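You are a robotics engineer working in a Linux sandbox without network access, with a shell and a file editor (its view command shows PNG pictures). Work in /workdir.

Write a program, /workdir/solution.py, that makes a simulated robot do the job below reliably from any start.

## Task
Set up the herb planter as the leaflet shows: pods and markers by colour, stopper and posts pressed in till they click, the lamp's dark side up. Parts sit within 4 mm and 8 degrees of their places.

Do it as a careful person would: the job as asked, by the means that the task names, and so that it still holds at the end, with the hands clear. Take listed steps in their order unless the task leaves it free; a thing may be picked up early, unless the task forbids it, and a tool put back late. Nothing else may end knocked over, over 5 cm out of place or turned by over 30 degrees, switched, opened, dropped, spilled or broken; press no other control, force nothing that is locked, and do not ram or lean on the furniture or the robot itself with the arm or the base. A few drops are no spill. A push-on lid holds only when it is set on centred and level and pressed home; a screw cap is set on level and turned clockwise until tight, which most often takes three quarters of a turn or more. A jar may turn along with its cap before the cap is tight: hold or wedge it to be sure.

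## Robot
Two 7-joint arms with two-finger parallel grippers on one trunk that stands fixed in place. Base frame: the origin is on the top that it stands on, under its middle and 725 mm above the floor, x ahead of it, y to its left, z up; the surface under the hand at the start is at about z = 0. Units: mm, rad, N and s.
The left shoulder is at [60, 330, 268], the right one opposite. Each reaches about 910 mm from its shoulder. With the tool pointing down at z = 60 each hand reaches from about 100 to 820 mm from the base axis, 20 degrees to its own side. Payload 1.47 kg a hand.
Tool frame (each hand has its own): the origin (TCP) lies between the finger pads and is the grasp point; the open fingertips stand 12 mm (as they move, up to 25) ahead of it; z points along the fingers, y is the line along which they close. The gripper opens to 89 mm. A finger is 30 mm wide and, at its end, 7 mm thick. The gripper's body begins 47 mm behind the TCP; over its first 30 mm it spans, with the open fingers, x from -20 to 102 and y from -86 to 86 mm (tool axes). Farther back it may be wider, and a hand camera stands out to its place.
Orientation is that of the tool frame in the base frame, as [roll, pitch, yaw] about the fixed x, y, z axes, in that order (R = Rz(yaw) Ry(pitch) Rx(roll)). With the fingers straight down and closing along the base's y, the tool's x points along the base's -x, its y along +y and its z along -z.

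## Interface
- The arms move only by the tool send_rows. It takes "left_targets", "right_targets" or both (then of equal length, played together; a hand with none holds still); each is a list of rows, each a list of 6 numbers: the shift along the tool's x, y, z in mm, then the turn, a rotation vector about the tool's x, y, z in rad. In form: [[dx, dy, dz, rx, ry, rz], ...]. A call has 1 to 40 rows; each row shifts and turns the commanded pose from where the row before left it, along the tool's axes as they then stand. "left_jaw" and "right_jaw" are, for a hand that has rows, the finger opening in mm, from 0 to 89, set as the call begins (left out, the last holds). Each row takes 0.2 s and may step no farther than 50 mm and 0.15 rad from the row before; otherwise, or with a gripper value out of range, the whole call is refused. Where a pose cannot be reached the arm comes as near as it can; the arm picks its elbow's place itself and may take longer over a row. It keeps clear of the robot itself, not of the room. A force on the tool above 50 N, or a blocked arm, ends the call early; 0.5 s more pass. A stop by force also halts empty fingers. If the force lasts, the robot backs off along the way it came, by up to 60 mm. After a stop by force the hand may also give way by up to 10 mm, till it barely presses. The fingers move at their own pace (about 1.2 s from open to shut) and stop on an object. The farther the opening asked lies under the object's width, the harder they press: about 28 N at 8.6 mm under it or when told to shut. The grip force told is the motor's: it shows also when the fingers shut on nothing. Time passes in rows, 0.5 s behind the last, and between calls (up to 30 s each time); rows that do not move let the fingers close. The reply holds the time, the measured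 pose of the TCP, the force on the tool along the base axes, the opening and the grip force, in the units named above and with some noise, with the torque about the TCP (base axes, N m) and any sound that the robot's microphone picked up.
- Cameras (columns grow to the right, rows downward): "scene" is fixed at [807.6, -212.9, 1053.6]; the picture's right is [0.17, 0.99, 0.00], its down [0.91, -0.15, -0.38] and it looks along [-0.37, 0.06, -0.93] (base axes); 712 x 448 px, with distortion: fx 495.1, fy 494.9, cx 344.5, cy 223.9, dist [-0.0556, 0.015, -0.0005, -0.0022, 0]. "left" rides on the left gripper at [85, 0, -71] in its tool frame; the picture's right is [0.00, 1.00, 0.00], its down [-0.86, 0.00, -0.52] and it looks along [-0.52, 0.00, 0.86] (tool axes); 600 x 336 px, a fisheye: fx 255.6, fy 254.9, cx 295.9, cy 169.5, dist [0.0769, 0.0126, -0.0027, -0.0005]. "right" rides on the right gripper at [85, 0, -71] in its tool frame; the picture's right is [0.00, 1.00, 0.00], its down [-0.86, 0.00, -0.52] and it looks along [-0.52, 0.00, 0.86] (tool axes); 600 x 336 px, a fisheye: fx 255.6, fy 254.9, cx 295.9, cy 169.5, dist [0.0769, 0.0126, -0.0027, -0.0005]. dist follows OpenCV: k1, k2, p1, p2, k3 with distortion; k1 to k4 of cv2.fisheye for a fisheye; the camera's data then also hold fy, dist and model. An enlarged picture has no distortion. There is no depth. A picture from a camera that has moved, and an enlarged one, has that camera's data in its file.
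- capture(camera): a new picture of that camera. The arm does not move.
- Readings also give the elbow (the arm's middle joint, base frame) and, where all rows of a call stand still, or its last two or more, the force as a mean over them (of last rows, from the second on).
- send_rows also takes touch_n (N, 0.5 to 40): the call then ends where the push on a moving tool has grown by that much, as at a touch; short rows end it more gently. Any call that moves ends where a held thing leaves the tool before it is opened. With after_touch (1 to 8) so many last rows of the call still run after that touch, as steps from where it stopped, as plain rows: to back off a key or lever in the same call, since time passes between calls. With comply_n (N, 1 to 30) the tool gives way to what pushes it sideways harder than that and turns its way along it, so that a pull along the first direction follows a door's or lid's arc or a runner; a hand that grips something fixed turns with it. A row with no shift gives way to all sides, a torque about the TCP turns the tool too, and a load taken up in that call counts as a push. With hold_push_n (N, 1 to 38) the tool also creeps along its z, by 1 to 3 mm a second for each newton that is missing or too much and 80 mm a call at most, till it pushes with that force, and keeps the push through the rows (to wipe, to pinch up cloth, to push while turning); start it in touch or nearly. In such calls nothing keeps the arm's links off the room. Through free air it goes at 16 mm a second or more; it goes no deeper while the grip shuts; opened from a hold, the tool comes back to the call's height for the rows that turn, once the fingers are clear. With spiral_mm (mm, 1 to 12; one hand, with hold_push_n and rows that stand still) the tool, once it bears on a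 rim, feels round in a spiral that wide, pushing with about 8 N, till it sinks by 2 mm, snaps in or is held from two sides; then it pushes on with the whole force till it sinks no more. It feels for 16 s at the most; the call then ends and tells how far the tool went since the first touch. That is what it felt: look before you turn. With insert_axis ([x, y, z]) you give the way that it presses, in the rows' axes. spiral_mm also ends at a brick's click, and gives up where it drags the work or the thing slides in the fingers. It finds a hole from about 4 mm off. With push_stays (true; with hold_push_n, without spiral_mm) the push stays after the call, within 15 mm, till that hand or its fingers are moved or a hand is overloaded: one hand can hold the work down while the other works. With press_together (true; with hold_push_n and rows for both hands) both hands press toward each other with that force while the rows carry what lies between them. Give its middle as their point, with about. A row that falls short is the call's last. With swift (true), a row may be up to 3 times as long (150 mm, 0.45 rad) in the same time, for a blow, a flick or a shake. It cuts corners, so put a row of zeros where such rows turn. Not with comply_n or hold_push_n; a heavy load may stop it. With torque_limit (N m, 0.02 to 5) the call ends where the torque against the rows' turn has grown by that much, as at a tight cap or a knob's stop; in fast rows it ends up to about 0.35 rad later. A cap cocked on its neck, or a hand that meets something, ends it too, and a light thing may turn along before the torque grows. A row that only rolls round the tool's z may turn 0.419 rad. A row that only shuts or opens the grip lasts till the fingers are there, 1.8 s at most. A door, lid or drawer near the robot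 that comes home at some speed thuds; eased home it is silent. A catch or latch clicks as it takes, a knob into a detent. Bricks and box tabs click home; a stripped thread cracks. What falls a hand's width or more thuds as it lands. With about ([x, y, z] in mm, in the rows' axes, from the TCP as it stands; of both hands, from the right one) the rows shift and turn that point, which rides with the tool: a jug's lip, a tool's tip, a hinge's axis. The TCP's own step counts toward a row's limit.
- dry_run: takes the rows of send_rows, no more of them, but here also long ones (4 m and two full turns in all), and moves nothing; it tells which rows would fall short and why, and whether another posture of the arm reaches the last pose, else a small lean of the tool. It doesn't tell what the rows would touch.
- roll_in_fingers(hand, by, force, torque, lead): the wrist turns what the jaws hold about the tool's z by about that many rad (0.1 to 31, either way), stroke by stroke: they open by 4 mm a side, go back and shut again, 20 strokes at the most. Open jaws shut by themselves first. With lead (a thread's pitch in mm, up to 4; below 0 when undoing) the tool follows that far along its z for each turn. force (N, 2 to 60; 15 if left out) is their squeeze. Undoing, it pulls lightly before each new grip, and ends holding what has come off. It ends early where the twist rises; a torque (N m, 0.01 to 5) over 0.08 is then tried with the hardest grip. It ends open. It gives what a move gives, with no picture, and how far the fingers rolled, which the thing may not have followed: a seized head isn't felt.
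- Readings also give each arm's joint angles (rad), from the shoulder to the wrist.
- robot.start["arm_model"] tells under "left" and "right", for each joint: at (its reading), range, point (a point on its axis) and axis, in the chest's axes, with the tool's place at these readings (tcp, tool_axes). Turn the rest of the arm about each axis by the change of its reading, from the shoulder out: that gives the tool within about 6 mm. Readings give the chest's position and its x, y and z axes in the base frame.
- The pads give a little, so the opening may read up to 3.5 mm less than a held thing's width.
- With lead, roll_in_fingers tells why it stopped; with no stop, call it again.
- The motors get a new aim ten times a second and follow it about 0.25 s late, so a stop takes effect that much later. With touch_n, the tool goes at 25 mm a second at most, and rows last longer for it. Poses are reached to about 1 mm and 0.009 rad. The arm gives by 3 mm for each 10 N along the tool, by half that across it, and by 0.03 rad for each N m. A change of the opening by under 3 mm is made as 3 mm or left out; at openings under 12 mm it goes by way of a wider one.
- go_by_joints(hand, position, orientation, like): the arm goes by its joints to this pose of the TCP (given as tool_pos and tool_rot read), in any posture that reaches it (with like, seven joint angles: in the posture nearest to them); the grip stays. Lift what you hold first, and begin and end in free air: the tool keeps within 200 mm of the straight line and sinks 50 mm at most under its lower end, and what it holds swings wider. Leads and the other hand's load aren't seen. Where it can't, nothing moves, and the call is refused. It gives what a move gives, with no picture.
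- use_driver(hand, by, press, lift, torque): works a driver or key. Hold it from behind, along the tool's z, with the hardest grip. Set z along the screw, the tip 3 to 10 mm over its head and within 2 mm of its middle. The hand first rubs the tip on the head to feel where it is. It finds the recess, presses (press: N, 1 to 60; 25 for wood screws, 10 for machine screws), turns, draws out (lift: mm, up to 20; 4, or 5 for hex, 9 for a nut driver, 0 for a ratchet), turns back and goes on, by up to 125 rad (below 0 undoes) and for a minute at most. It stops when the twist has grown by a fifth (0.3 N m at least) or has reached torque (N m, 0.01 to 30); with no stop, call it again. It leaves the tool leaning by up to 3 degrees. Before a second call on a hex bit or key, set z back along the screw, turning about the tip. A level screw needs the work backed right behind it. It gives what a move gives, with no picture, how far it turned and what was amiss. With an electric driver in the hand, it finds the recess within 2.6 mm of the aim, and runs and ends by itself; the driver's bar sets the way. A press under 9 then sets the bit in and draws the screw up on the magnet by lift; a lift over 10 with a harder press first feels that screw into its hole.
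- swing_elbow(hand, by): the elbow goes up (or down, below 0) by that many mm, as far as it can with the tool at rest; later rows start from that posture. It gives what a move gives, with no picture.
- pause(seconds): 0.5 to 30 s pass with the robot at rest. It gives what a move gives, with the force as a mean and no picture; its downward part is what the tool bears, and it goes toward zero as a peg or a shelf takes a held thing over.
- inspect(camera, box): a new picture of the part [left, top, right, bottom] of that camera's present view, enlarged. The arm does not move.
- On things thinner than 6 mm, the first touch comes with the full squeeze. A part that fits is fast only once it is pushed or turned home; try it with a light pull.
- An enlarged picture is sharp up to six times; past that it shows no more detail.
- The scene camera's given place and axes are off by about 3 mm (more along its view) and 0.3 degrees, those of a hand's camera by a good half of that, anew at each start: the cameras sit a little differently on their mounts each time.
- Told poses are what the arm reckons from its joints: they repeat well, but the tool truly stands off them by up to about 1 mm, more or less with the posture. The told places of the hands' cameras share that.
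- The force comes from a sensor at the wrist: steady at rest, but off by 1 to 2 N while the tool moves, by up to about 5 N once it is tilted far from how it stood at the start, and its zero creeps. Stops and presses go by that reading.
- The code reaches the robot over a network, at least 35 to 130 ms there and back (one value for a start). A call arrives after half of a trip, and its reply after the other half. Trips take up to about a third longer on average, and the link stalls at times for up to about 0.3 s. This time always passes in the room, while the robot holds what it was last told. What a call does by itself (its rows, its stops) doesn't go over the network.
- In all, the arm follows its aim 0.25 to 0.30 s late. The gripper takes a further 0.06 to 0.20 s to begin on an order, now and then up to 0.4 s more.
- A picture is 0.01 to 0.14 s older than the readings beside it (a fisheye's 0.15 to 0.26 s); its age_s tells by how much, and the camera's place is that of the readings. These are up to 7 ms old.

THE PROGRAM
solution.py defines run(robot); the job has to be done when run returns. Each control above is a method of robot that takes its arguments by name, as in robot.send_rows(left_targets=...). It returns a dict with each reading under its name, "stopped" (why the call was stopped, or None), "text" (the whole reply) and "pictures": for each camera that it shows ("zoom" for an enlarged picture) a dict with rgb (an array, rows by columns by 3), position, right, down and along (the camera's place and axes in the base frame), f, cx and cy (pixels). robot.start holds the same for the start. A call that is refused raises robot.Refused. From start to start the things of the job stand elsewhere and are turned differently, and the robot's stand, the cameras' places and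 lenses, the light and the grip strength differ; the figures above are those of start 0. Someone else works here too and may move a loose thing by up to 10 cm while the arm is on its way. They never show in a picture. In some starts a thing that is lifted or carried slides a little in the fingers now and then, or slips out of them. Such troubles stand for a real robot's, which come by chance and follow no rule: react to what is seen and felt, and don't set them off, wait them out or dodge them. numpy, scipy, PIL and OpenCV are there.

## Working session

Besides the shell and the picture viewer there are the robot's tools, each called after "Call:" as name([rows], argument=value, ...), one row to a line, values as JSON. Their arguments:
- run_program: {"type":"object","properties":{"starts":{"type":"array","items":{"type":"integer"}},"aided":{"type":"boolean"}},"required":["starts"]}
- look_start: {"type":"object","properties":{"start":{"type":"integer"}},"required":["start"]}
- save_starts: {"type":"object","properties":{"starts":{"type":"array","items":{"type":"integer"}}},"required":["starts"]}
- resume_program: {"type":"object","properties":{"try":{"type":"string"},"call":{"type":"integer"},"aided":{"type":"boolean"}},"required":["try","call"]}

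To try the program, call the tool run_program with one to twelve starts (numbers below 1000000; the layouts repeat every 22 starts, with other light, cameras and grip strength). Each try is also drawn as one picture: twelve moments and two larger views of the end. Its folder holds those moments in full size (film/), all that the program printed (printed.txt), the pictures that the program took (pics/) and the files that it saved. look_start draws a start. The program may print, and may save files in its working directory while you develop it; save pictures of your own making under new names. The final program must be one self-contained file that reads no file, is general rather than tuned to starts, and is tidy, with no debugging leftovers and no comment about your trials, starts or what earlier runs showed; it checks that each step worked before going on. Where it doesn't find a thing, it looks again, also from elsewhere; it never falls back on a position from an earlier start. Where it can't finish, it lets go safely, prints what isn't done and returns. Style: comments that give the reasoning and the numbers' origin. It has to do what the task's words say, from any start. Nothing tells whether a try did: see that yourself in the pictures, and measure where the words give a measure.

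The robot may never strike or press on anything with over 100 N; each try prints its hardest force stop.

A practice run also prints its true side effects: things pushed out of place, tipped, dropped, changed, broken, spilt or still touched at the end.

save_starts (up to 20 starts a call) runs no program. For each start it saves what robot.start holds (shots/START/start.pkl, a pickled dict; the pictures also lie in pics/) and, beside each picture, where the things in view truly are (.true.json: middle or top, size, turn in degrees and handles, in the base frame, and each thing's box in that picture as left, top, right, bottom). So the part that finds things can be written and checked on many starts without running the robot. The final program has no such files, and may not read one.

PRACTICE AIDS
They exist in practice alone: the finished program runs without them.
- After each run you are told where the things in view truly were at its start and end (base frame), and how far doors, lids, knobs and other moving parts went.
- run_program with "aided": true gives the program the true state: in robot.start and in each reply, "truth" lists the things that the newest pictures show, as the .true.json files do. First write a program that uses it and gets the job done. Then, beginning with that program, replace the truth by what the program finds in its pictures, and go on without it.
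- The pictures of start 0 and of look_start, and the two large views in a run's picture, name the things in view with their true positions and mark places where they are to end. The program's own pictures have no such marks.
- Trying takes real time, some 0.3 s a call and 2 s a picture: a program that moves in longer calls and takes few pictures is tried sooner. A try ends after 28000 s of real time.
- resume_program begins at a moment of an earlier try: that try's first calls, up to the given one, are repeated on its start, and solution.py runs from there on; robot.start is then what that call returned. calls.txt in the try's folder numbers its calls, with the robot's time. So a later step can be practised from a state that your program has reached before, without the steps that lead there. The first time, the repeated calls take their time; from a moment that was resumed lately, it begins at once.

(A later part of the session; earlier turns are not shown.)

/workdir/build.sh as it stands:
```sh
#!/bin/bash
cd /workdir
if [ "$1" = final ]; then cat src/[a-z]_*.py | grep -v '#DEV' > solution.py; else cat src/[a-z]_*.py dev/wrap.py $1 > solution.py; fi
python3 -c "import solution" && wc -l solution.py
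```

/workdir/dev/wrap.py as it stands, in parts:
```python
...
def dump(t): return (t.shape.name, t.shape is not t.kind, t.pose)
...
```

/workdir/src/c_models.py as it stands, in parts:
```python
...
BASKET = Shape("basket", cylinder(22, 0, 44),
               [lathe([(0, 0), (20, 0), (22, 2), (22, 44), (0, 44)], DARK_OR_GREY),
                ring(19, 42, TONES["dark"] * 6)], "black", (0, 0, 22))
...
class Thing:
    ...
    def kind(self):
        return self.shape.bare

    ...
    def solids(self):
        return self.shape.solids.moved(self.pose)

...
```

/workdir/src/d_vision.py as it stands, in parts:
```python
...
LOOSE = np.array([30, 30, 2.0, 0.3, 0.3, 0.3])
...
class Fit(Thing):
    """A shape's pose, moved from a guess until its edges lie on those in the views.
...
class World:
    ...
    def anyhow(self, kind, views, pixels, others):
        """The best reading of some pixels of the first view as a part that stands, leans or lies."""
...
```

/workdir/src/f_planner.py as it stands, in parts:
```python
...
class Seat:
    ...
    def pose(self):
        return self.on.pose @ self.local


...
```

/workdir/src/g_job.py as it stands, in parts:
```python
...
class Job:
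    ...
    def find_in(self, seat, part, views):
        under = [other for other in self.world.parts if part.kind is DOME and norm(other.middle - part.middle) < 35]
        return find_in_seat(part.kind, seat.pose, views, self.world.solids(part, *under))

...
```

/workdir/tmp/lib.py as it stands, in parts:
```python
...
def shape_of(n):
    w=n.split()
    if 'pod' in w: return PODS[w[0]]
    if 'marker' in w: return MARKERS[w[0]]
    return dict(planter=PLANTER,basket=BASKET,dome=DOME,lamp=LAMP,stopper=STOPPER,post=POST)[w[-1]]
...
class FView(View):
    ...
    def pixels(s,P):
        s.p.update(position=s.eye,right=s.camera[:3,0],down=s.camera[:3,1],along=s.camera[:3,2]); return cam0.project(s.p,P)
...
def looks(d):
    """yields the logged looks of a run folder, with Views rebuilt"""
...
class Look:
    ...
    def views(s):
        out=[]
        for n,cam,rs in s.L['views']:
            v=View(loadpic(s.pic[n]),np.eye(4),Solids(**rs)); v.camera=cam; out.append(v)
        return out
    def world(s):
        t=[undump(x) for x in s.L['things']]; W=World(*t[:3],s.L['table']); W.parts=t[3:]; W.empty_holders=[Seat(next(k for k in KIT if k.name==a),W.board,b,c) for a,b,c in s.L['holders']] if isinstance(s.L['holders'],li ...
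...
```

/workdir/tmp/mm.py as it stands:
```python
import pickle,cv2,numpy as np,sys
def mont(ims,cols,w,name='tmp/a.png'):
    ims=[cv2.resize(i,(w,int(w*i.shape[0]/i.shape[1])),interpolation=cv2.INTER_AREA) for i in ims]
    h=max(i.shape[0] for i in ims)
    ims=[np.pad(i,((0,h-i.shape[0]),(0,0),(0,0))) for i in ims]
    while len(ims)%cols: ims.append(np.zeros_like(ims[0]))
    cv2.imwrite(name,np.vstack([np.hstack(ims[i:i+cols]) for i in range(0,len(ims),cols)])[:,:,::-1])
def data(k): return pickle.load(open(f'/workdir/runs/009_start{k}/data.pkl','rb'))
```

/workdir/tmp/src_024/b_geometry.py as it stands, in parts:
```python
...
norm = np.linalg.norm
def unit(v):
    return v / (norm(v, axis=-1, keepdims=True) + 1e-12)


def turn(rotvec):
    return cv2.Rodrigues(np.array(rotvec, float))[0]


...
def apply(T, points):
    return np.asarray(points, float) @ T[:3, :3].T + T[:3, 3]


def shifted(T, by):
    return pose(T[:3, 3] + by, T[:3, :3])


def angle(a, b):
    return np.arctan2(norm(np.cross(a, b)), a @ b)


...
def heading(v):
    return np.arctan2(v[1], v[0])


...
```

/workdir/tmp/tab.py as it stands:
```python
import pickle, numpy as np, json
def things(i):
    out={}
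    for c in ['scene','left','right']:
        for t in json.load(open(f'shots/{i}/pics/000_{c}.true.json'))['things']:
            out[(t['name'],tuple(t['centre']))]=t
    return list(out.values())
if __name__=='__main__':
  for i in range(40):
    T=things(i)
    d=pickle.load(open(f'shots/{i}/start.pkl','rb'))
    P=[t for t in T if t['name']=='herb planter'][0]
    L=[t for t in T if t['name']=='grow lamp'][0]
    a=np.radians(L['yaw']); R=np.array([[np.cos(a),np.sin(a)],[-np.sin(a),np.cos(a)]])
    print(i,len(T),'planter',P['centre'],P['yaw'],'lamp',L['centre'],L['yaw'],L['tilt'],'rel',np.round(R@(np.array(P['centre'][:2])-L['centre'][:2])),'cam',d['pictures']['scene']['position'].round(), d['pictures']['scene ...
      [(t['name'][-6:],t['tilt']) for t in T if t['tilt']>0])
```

```bash
cd /workdir && cat > tmp/t9.py <<'E'
# replays hand measures and checks
from lib import *
log=lambda *a,**k:None
vs_truth=lambda t:''
S={}
for d in sorted(sum((glob.glob(f'runs/{a}') for a in sys.argv[1:]),[])):
    for l in looks(d):
        if l.tag not in('measure','check'): continue
        W=l.world(); f=l.fits[0]; part=min([p for p in W.parts if p.kind is f.kind],key=lambda p:norm(p.middle-f.middle))
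        t=min([t for t in l.truth if shape_of(t['name']) is f.kind],key=lambda t:norm(f.middle-t['centre']),default=None)
        if t is None or norm(f.middle-t['centre'])>100: t=dict(centre=f.middle,tilt=round(np.degrees(f.tilt)))
        V=l.views(); J=Job.__new__(Job); J.world=W
        if l.tag=='measure':
            steps=np.arange(-30,31,f.kind.grain)
            g=W.anyhow(f.kind,V,V[0].pixels(apply(part.pose,f.kind.spot)+np.array(list(itertools.product(steps,steps,[0])))),W.solids(part))
        else: g=J.find_in(part,part,V)
        e=norm(g.middle-t['centre']); S.setdefault((l.tag,f.kind.name.split()[-1]),[]).append((g.share,e,norm(f.middle-t['centre'])))
        if e>2.5 or abs(np.degrees(g.tilt)-t['tilt'])>5 or g.share<.55 or angle(g.pose[:3,2],f.pose[:3,2])>.2:
            print(d[5:],l.n,l.tag,f.kind.name,len(V),f"s{g.share:.2f} e{e:.1f} (old {norm(f.middle-t['centre']):.1f}) tilt {np.degrees(g.tilt):.0f}/{t['tilt']} vs old axis {angle(g.pose[:3,2],f.pose[:3,2]):.2f}",flush=True)
for k,v in sorted(S.items()): v=np.array(v); print(k,len(v),'share',np.percentile(v[:,0],[0,10,50]),'err',np.percentile(v[:,1],[50,90]),'old',np.percentile(v[:,2],[50,90]))
E
(timeout 560 python3 tmp/t9.py '020_*' > tmp/a.txt 2>&1 & timeout 560 python3 tmp/t9.py '024_*' 016_start17 > tmp/b.txt 2>&1; wait; cat tmp/a.txt; grep -v "127.*stopper" tmp/b.txt | cut -c1-200)
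```

```text
020_start112 339 measure dome 1 s0.37 e16.9 (old 16.9) tilt 47/0 vs old axis 0.00
020_start118 369 check purple marker 1 s0.55 e1.1 (old 1.1) tilt 0/2 vs old axis 0.00
020_start9 503 measure stopper 1 s0.91 e0.8 (old 0.8) tilt 9/0 vs old axis 0.00
020_start9 507 measure stopper 2 s0.51 e0.2 (old 0.3) tilt 0/0 vs old axis 0.00
('check', 'basket') 18 share [0.66 0.84 0.87] err [0.74 1.32] old [0.77 1.37]
('check', 'dome') 18 share [0.81 0.83 0.85] err [1.11 1.31] old [1.11 1.31]
('check', 'lamp') 6 share [0.89 0.89 0.91] err [0.69 1.17] old [0.69 1.17]
('check', 'marker') 18 share [0.55 0.72 0.83] err [1.   1.46] old [1.   1.46]
('check', 'pod') 18 share [0.83 0.85 0.87] err [0.75 1.29] old [0.75 1.29]
('check', 'post') 12 share [0.74 0.77 0.81] err [0.24 1.01] old [0.24 1.01]
('check', 'stopper') 6 share [0.8 0.8 0.8] err [1.07 1.56] old [1.07 1.56]
('measure', 'basket') 27 share [0.84 0.85 0.92] err [0.7  1.13] old [0.7  1.14]
('measure', 'dome') 26 share [0.37 0.61 0.71] err [0.83 1.64] old [0.83 1.46]
('measure', 'lamp') 6 share [0.95 0.97 0.99] err [1.1  1.46] old [1.1  1.46]
('measure', 'marker') 18 share [0.73 0.76 0.82] err [0.6 1.2] old [0.66 1.2 ]
('measure', 'pod') 19 share [0.73 0.78 0.85] err [0.61 1.26] old [0.61 1.25]
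('measure', 'post') 12 share [0.71 0.72 0.81] err [0.27 0.85] old [0.15 0.77]
('measure', 'stopper') 10 share [0.51 0.62 0.84] err [0.56 1.09] old [0.57 1.09]
016_start17 65 measure basket 3 s0.12 e33.8 (old 39.1) tilt 98/0 vs old axis 0.32
016_start17 132 measure basket 2 s0.84 e1.1 (old 1.5) tilt 91/90 vs old axis 3.13
024_start127 163 measure basket 2 s0.53 e3.7 (old 3.8) tilt 90/90 vs old axis 0.01
024_start127 185 measure basket 2 s0.00 e89.3 (old 79.6) tilt 0/0 vs old axis 1.62
024_start127 209 measure basket 2 s0.00 e61.7 (old 0.0) tilt 90/20 vs old axis 1.90
024_start127 259 measure basket 2 s0.23 e6.4 (old 0.0) tilt 81/99 vs old axis 3.14
024_start127 297 measure basket 2 s0.52 e3.9 (old 10.4) tilt 90/90 vs old axis 3.14
024_start127 346 measure basket 2 s0.16 e2.2 (old 0.0) tilt 71/109 vs old axis 3.14
024_start127 371 measure basket 2 s0.74 e1.1 (old 1.4) tilt 92/90 vs old axis 3.12
024_start127 663 measure dome 2 s1.00 e69.1 (old 0.9) tilt 82/0 vs old axis 1.44
024_start127 671 measure dome 3 s0.00 e69.0 (old 0.9) tilt 0/0 vs old axis 0.00
024_start128 81 measure basket 1 s0.80 e0.8 (old 8.2) tilt 0/0 vs old axis 0.45
024_start129 109 check basket 2 s0.81 e2.7 (old 2.7) tilt 1/0 vs old axis 0.00
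024_start130 439 measure purple marker 2 s0.17 e46.6 (old 0.3) tilt 0/74 vs old axis 1.29
024_start130 463 measure purple marker 2 s0.18 e46.9 (old 1.6) tilt 0/74 vs old axis 1.29
024_start130 487 measure purple marker 2 s0.16 e46.8 (old 1.6) tilt 0/74 vs old axis 1.29
024_start130 511 measure purple marker 2 s0.29 e47.3 (old 1.5) tilt 0/74 vs old axis 1.29
024_start130 535 measure purple marker 2 s0.16 e46.9 (old 1.6) tilt 0/74 vs old axis 1.29
024_start130 559 measure purple marker 2 s0.16 e46.9 (old 1.4) tilt 0/74 vs old axis 1.29
024_start130 583 measure purple marker 2 s0.18 e47.0 (old 1.6) tilt 0/74 vs old axis 1.29
024_start130 608 measure purple marker 2 s0.21 e47.4 (old 1.9) tilt 0/74 vs old axis 1.29
('check', 'basket') 15 share [0.66 0.73 0.86] err [0.9  1.63] old [0.88 1.67]
('check', 'dome') 13 share [0.7  0.78 0.89] err [0.78 1.38] old [0.78 1.38]
('check', 'lamp') 1 share [0.91 0.91 0.91] err [0.77 0.77] old [0.77 0.77]
('check', 'marker') 7 share [0.74 0.75 0.87] err [0.71 0.86] old [0.71 0.86]
('check', 'pod') 14 share [0.78 0.82 0.86] err [0.81 1.29] old [0.81 1.29]
('check', 'post') 2 share [0.81 0.82 0.84] err [0.35 0.62] old [0.35 0.62]
('check', 'stopper') 17 share [0.49 0.58 0.64] err [7.02 7.22] old [7.02 7.22]
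('measure', 'basket') 41 share [0.   0.23 0.83] err [1.01 3.9 ] old [1.   8.25]
('measure', 'dome') 18 share [0.   0.62 0.7 ] err [ 0.69 22.15] old [0.69 1.28]
('measure', 'lamp') 1 share [0.99 0.99 0.99] err [0.89 0.89] old [0.89 0.89]
('measure', 'marker') 18 share [0.16 0.16 0.61] err [ 1.01 47.11] old [0.83 1.63]
('measure', 'pod') 16 share [0.74 0.77 0.87] err [0.75 1.25] old [0.75 1.23]
('measure', 'post') 2 share [0.81 0.82 0.83] err [0.23 0.35] old [0.19 0.34]
('measure', 'stopper') 16 share [0. 0. 0.] err [63.52 65.21] old [5.79 6.1 ]
```

```bash
cd /workdir && cat > tmp/d9.py <<'E'
from lib import *
cases=[]
for d in sorted(glob.glob('runs/0[12]*_start*')):
    try: L=looks(d)
    except Exception: continue
    for l in L:
        if l.tag=='measure' and l.fits[0].kind in (BASKET,) and 1.2<l.fits[0].tilt<1.9:
            f=l.fits[0]; t=min([t for t in l.truth if shape_of(t['name']) is f.kind],key=lambda t:norm(f.middle-t['centre']),default=None)
            if t is None or norm(f.middle-t['centre'])>6 or abs(t['tilt']-90)>10: continue
            W=l.world(); part=min([p for p in W.parts if p.kind is f.kind],key=lambda p:norm(p.middle-f.middle)); V=l.views()
            F=[Fit(BASKET,shifted(T,t['centre']-f.middle),V,W.solids(part),LOOSE) for T in (f.pose,f.pose@pose(44*Z,turn(np.pi*X)))]
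            print(len(cases),d[5:],l.n,t['centre'],t['yaw'],'axis',round(np.degrees(heading(f.pose[:,2]))),'facing',[round(float(unit(v.eye-f.middle)@f.pose[:3,2]),2) for v in V],*[f'| s{g.share:.2f}/{g.samples} m{g.merit:.0f}' for g in F],flush=True)
            cases.append((d,l.n,V,F[0].pose,W.solids(part)))
pickle.dump([(c[0],c[1],[vars(v)|dict(robot_solids=vars(v.robot_solids)) for v in c[2]],c[3],vars(c[4])) for c in cases],open('tmp/lying.pkl','wb'))
E
python3 tmp/d9.py
```

```text
0 011_start0 91 [666.0, -527.0, 21.0] 48.0 axis -42 facing [0.13, -0.63] | s0.97/142 m59 | s0.79/181 m43
1 011_start0 97 [666.0, -527.0, 21.0] 48.0 axis -41 facing [0.55, 0.15, -0.61] | s0.91/249 m92 | s0.74/250 m49
2 011_start0 119 [104.0, -135.0, 22.0] 60.0 axis -29 facing [-0.22, 0.3] | s0.83/180 m50 | s0.82/141 m37
3 011_start0 142 [104.0, -135.0, 22.0] 60.0 axis -29 facing [-0.21, 0.32] | s0.82/179 m47 | s0.83/141 m38
4 011_start0 162 [104.0, -135.0, 22.0] 60.0 axis -30 facing [-0.21, 0.32] | s0.85/178 m52 | s0.83/140 m38
5 011_start0 169 [104.0, -135.0, 22.0] 60.0 axis -30 facing [0.52, -0.2, 0.33] | s0.85/287 m89 | s0.85/212 m65
6 011_start0 189 [742.0, -460.0, 22.0] -60.0 axis -150 facing [-0.13, 0.58] | s0.87/180 m57 | s0.90/140 m48
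7 011_start0 195 [742.0, -460.0, 22.0] -60.0 axis -150 facing [0.85, -0.14, 0.57] | s0.88/289 m100 | s0.89/213 m72
8 011_start17 94 [301.0, -100.0, 22.0] 80.0 axis 170 facing [-0.3, 0.13] | s0.88/134 m42 | s0.69/174 m24
9 011_start17 101 [301.0, -100.0, 22.0] 80.0 axis 170 facing [-0.47, -0.31, 0.12] | s0.88/206 m67 | s0.64/284 m31
10 011_start17 125 [278.0, 279.0, 22.0] -60.0 axis 30 facing [0.32, -0.42] | s0.83/179 m49 | s0.76/178 m37
11 011_start17 132 [278.0, 279.0, 22.0] -60.0 axis 29 facing [0.49, 0.29, -0.46] | s0.81/288 m77 | s0.77/249 m57
12 011_start17 153 [541.0, 400.0, 22.0] -60.0 axis 31 facing [0.3, -0.49] | s0.80/180 m44 | s0.76/179 m37
13 011_start17 159 [541.0, 400.0, 22.0] -60.0 axis 30 facing [0.9, 0.38, -0.41] | s0.83/290 m86 | s0.77/250 m58
14 011_start9 97 [377.0, -301.0, 22.0] 135.0 axis -135 facing [-0.28, 0.13] | s0.96/128 m51 | s0.73/158 m28
15 011_start9 104 [377.0, -301.0, 22.0] 135.0 axis -135 facing [-0.52, -0.28, 0.13] | s0.95/200 m79 | s0.66/252 m30
16 011_start9 126 [220.0, -177.0, 22.0] -120.0 axis -30 facing [0.22, 0.01] | s0.89/139 m47 | s0.78/135 m29
17 011_start9 133 [220.0, -177.0, 22.0] -120.0 axis -31 facing [0.85, 0.18, -0.02] | s0.76/249 m54 | s0.75/208 m41
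18 014_start18 138 [567.0, 3.0, 22.0] 1.0 axis -89 facing [0.22, -0.47] | s0.97/142 m59 | s0.71/180 m28
19 014_start18 148 [567.0, 3.0, 22.0] 1.0 axis -89 facing [0.2, 0.2, -0.48] | s0.95/211 m85 | s0.74/250 m49
20 014_start18 172 [312.0, -6.0, 22.0] 0.0 axis -90 facing [0.36, 0.01] | s0.86/177 m55 | s0.83/139 m37
21 014_start18 183 [312.0, -6.0, 22.0] 0.0 axis -90 facing [0.95, 0.34, -0.01] | s0.87/284 m94 | s0.85/208 m62
22 014_start2 113 [306.0, -320.0, 21.0] -85.0 axis -175 facing [-0.08, -0.11] | s0.92/139 m50 | s0.81/139 m35
23 014_start2 122 [306.0, -320.0, 21.0] -85.0 axis -175 facing [-0.53, -0.09, -0.11] | s0.90/209 m74 | s0.70/248 m38
24 014_start2 143 [522.0, 345.0, 22.0] 61.0 axis 151 facing [-0.34, 0.43] | s0.88/179 m58 | s0.69/179 m24
25 014_start2 154 [522.0, 345.0, 22.0] 61.0 axis 151 facing [0.35, -0.33, 0.43] | s0.84/288 m88 | s0.75/250 m51
26 014_start9 123 [377.0, -301.0, 22.0] 135.0 axis -135 facing [-0.29, 0.12] | s0.95/130 m50 | s0.69/157 m21
27 014_start9 134 [377.0, -301.0, 22.0] 135.0 axis -135 facing [-0.52, -0.28, 0.12] | s0.95/200 m79 | s0.66/252 m30
28 014_start9 156 [273.0, 137.0, 22.0] -60.0 axis 29 facing [0.29, -0.48] | s0.84/179 m50 | s0.77/178 m38
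29 014_start9 164 [273.0, 137.0, 22.0] -60.0 axis 30 facing [0.9, 0.36, -0.42] | s0.86/290 m94 | s0.80/251 m64
30 016_start110 107 [666.0, -527.0, 21.0] 48.0 axis -42 facing [0.13, -0.6] | s0.97/140 m58 | s0.77/178 m39
31 016_start110 117 [666.0, -527.0, 21.0] 48.0 axis -42 facing [0.52, 0.14, -0.6] | s0.91/249 m92 | s0.74/252 m49
32 016_start110 139 [727.0, -305.0, 33.0] -60.0 axis -150 facing [-0.09, 0.25] | s0.93/139 m52 | s0.78/138 m30
33 016_start110 148 [727.0, -305.0, 33.0] -60.0 axis -150 facing [0.33, -0.1, 0.25] | s0.88/247 m83 | s0.79/208 m49
34 016_start112 111 [306.0, -320.0, 21.0] -85.0 axis -175 facing [-0.1, -0.1] | s0.91/138 m49 | s0.79/136 m31
35 016_start112 125 [306.0, -320.0, 21.0] -85.0 axis -175 facing [-0.72, -0.1, -0.11] | s0.91/207 m73 | s0.72/248 m44
36 016_start112 146 [542.0, -453.0, 21.0] -60.0 axis -150 facing [-0.34, -0.0] | s0.96/139 m55 | s0.66/175 m18
37 016_start112 154 [542.0, -453.0, 21.0] -60.0 axis -150 facing [0.35, -0.34, -0.0] | s0.90/245 m87 | s0.70/244 m37
38 016_start119 125 [377.0, -301.0, 22.0] 135.0 axis -136 facing [-0.29, 0.11] | s0.96/140 m57 | s0.72/166 m27
39 016_start119 136 [377.0, -301.0, 22.0] 135.0 axis -136 facing [-0.52, -0.29, 0.12] | s0.95/211 m84 | s0.67/264 m34
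40 016_start119 158 [276.0, 139.0, 21.0] -60.0 axis 29 facing [0.32, -0.45] | s0.85/179 m52 | s0.78/178 m40
41 016_start119 169 [276.0, 139.0, 21.0] -60.0 axis 30 facing [0.87, 0.34, -0.43] | s0.86/289 m94 | s0.79/252 m61
42 016_start17 132 [322.0, -99.0, 21.0] 93.0 axis 4 facing [0.39, -0.18] | s0.64/167 m15 | s0.83/129 m34
43 016_start17 147 [322.0, -99.0, 21.0] 93.0 axis -176 facing [-0.44, -0.37, 0.2] | s0.84/197 m57 | s0.63/275 m26
44 016_start17 150 [322.0, -99.0, 21.0] 93.0 axis -177 facing [-0.47, -0.37, 0.19] | s0.83/198 m55 | s0.65/278 m31
45 016_start17 171 [539.0, 401.0, 21.0] 60.0 axis 150 facing [-0.34, -0.0] | s0.92/135 m49 | s0.67/178 m20
46 016_start17 180 [539.0, 401.0, 21.0] 60.0 axis 150 facing [0.36, -0.34, -0.0] | s0.87/246 m80 | s0.69/248 m35
47 020_start112 119 [306.0, -320.0, 21.0] -85.0 axis -175 facing [-0.1, -0.1] | s0.94/141 m53 | s0.79/136 m31
48 020_start112 133 [306.0, -320.0, 21.0] -85.0 axis -174 facing [-0.71, -0.09, -0.1] | s0.87/212 m67 | s0.68/247 m33
49 020_start112 157 [541.0, -453.0, 21.0] -60.0 axis -150 facing [-0.34, -0.0] | s0.96/136 m55 | s0.65/178 m17
50 020_start112 165 [541.0, -453.0, 21.0] -60.0 axis -150 facing [0.35, -0.34, -0.0] | s0.89/245 m84 | s0.68/248 m35
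51 020_start119 110 [377.0, -301.0, 22.0] 135.0 axis -136 facing [-0.28, 0.11] | s0.95/141 m55 | s0.71/161 m24
52 020_start119 121 [377.0, -301.0, 22.0] 135.0 axis -136 facing [-0.52, -0.28, 0.11] | s0.94/211 m83 | s0.68/269 m37
53 020_start119 142 [276.0, 140.0, 21.0] -60.0 axis 30 facing [0.31, -0.46] | s0.84/179 m50 | s0.78/178 m39
54 020_start119 150 [276.0, 140.0, 21.0] -60.0 axis 30 facing [0.89, 0.35, -0.42] | s0.85/289 m91 | s0.78/251 m61
55 020_start9 108 [377.0, -301.0, 22.0] 135.0 axis -135 facing [-0.29, 0.12] | s0.95/140 m55 | s0.72/165 m28
56 020_start9 119 [377.0, -301.0, 22.0] 135.0 axis -135 facing [-0.52, -0.29, 0.12] | s0.94/212 m83 | s0.63/283 m26
57 020_start9 141 [275.0, 136.0, 22.0] -60.0 axis 30 facing [0.34, -0.43] | s0.84/180 m51 | s0.78/179 m40
58 020_start9 149 [275.0, 136.0, 22.0] -60.0 axis 30 facing [0.87, 0.36, -0.42] | s0.85/289 m91 | s0.79/251 m63
59 024_start127 163 [323.0, -99.0, 21.0] 94.0 axis 3 facing [0.2, 0.25] | s0.66/141 m14 | s0.75/141 m27
60 024_start127 371 [323.0, -99.0, 21.0] 94.0 axis 3 facing [0.39, -0.19] | s0.62/170 m12 | s0.74/129 m23
61 024_start127 386 [323.0, -99.0, 21.0] 94.0 axis -177 facing [-0.46, -0.38, 0.2] | s0.74/201 m38 | s0.60/279 m16
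62 024_start127 389 [323.0, -99.0, 21.0] 94.0 axis -177 facing [-0.48, -0.38, 0.19] | s0.75/201 m39 | s0.60/278 m18
63 024_start127 410 [539.0, 400.0, 21.0] 60.0 axis 150 facing [-0.35, 0.01] | s0.94/139 m53 | s0.67/176 m20
64 024_start127 419 [539.0, 400.0, 21.0] 60.0 axis 150 facing [0.34, -0.35, 0.01] | s0.86/247 m79 | s0.67/247 m32
65 024_start128 122 [567.0, 3.0, 22.0] 1.0 axis -90 facing [0.21, 0.2] | s0.97/140 m57 | s0.86/140 m43
66 024_start128 130 [567.0, 3.0, 22.0] 1.0 axis -89 facing [0.24, 0.22, 0.2] | s0.97/210 m87 | s0.86/209 m64
67 024_start128 151 [309.0, -6.0, 21.0] 0.0 axis -91 facing [0.37, -0.41] | s0.85/180 m54 | s0.73/179 m32
68 024_start128 159 [309.0, -6.0, 21.0] 0.0 axis -90 facing [0.86, 0.35, -0.42] | s0.87/289 m96 | s0.77/252 m58
69 024_start129 170 [461.0, -528.0, 21.0] 174.0 axis -95 facing [0.16, 0.27] | s0.93/141 m53 | s0.84/139 m38
70 024_start129 180 [461.0, -528.0, 21.0] 174.0 axis -96 facing [0.85, 0.13, 0.25] | s0.84/251 m75 | s0.80/212 m53
```

```bash
cd /workdir && (timeout 570 python3 tmp/t7.py 0 1 2 3 4 5 6 7 8 9 10 > tmp/a.txt 2>&1 & timeout 570 python3 tmp/t7.py 11 12 13 14 15 16 17 18 19 20 21 > tmp/b.txt 2>&1; wait; cat tmp/a.txt tmp/b.txt | cut -c1-200 | tail -60)
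```

```text
0 R R R j R[basket 2.9 30/60] R R R R R R R R R R R L R 12.7
1 R R R R R R R R R R R R R R R R 14.9
2 R R R R[basket 3.5 47/45] R R R R L L L L L L R R R 16.5
3 R R R R R R R R L L L L L L L L 11.8
4 R R R R R R R R L L L L L R R R 8.3
5 R R R R R R R L L L L L R R R R 9.8
6 R R R R R R R R R R R R R R R R 10.5
7 R R R R R R R L L L L L L R R R 11.4
8 R R R R R R R L L L L L R R R R 9.1
9 R R R j R[basket 3.0 30/60] R R R R R R R R R R R R R 28.3
10 R R R R L R L L L L L L L L L L 12.9
11 R R R R L L L L L L L L L L L L 13.3
12 R R R R R R R R R R R R R R R R 10.0
13 L[basket 2.3 30/30] j L[basket 3.8 45/45] j L[basket 3.2 45/45] L L L L L L L L R R L L L L 13.0
14 R R R R R R R R L L L L R R R R 7.1
15 R R R R R R R R R R R R R R R R 9.6
16 R R R R R R R R L L L L L R R R 6.9
17 R R R R[basket 2.7 45/45] R L R L L L[dome 1.3 15/15 shift] L L L L L L L 17.2
18 L[basket 2.2 30/30] j L[basket 3.0 45/45] R L[basket 3.2 30/60] L L L L L j R L L R R L L L L 25.4
19 R R R[basket 2.8 30/60] R R R R R L L L L R R R R 11.2
20 R R R R R R R L L L L L L L R R 8.6
21 R R R R R R R R L R R R R R R R 7.7
```

```bash
cd /workdir && ./build.sh
```

```text
2075 solution.py
```

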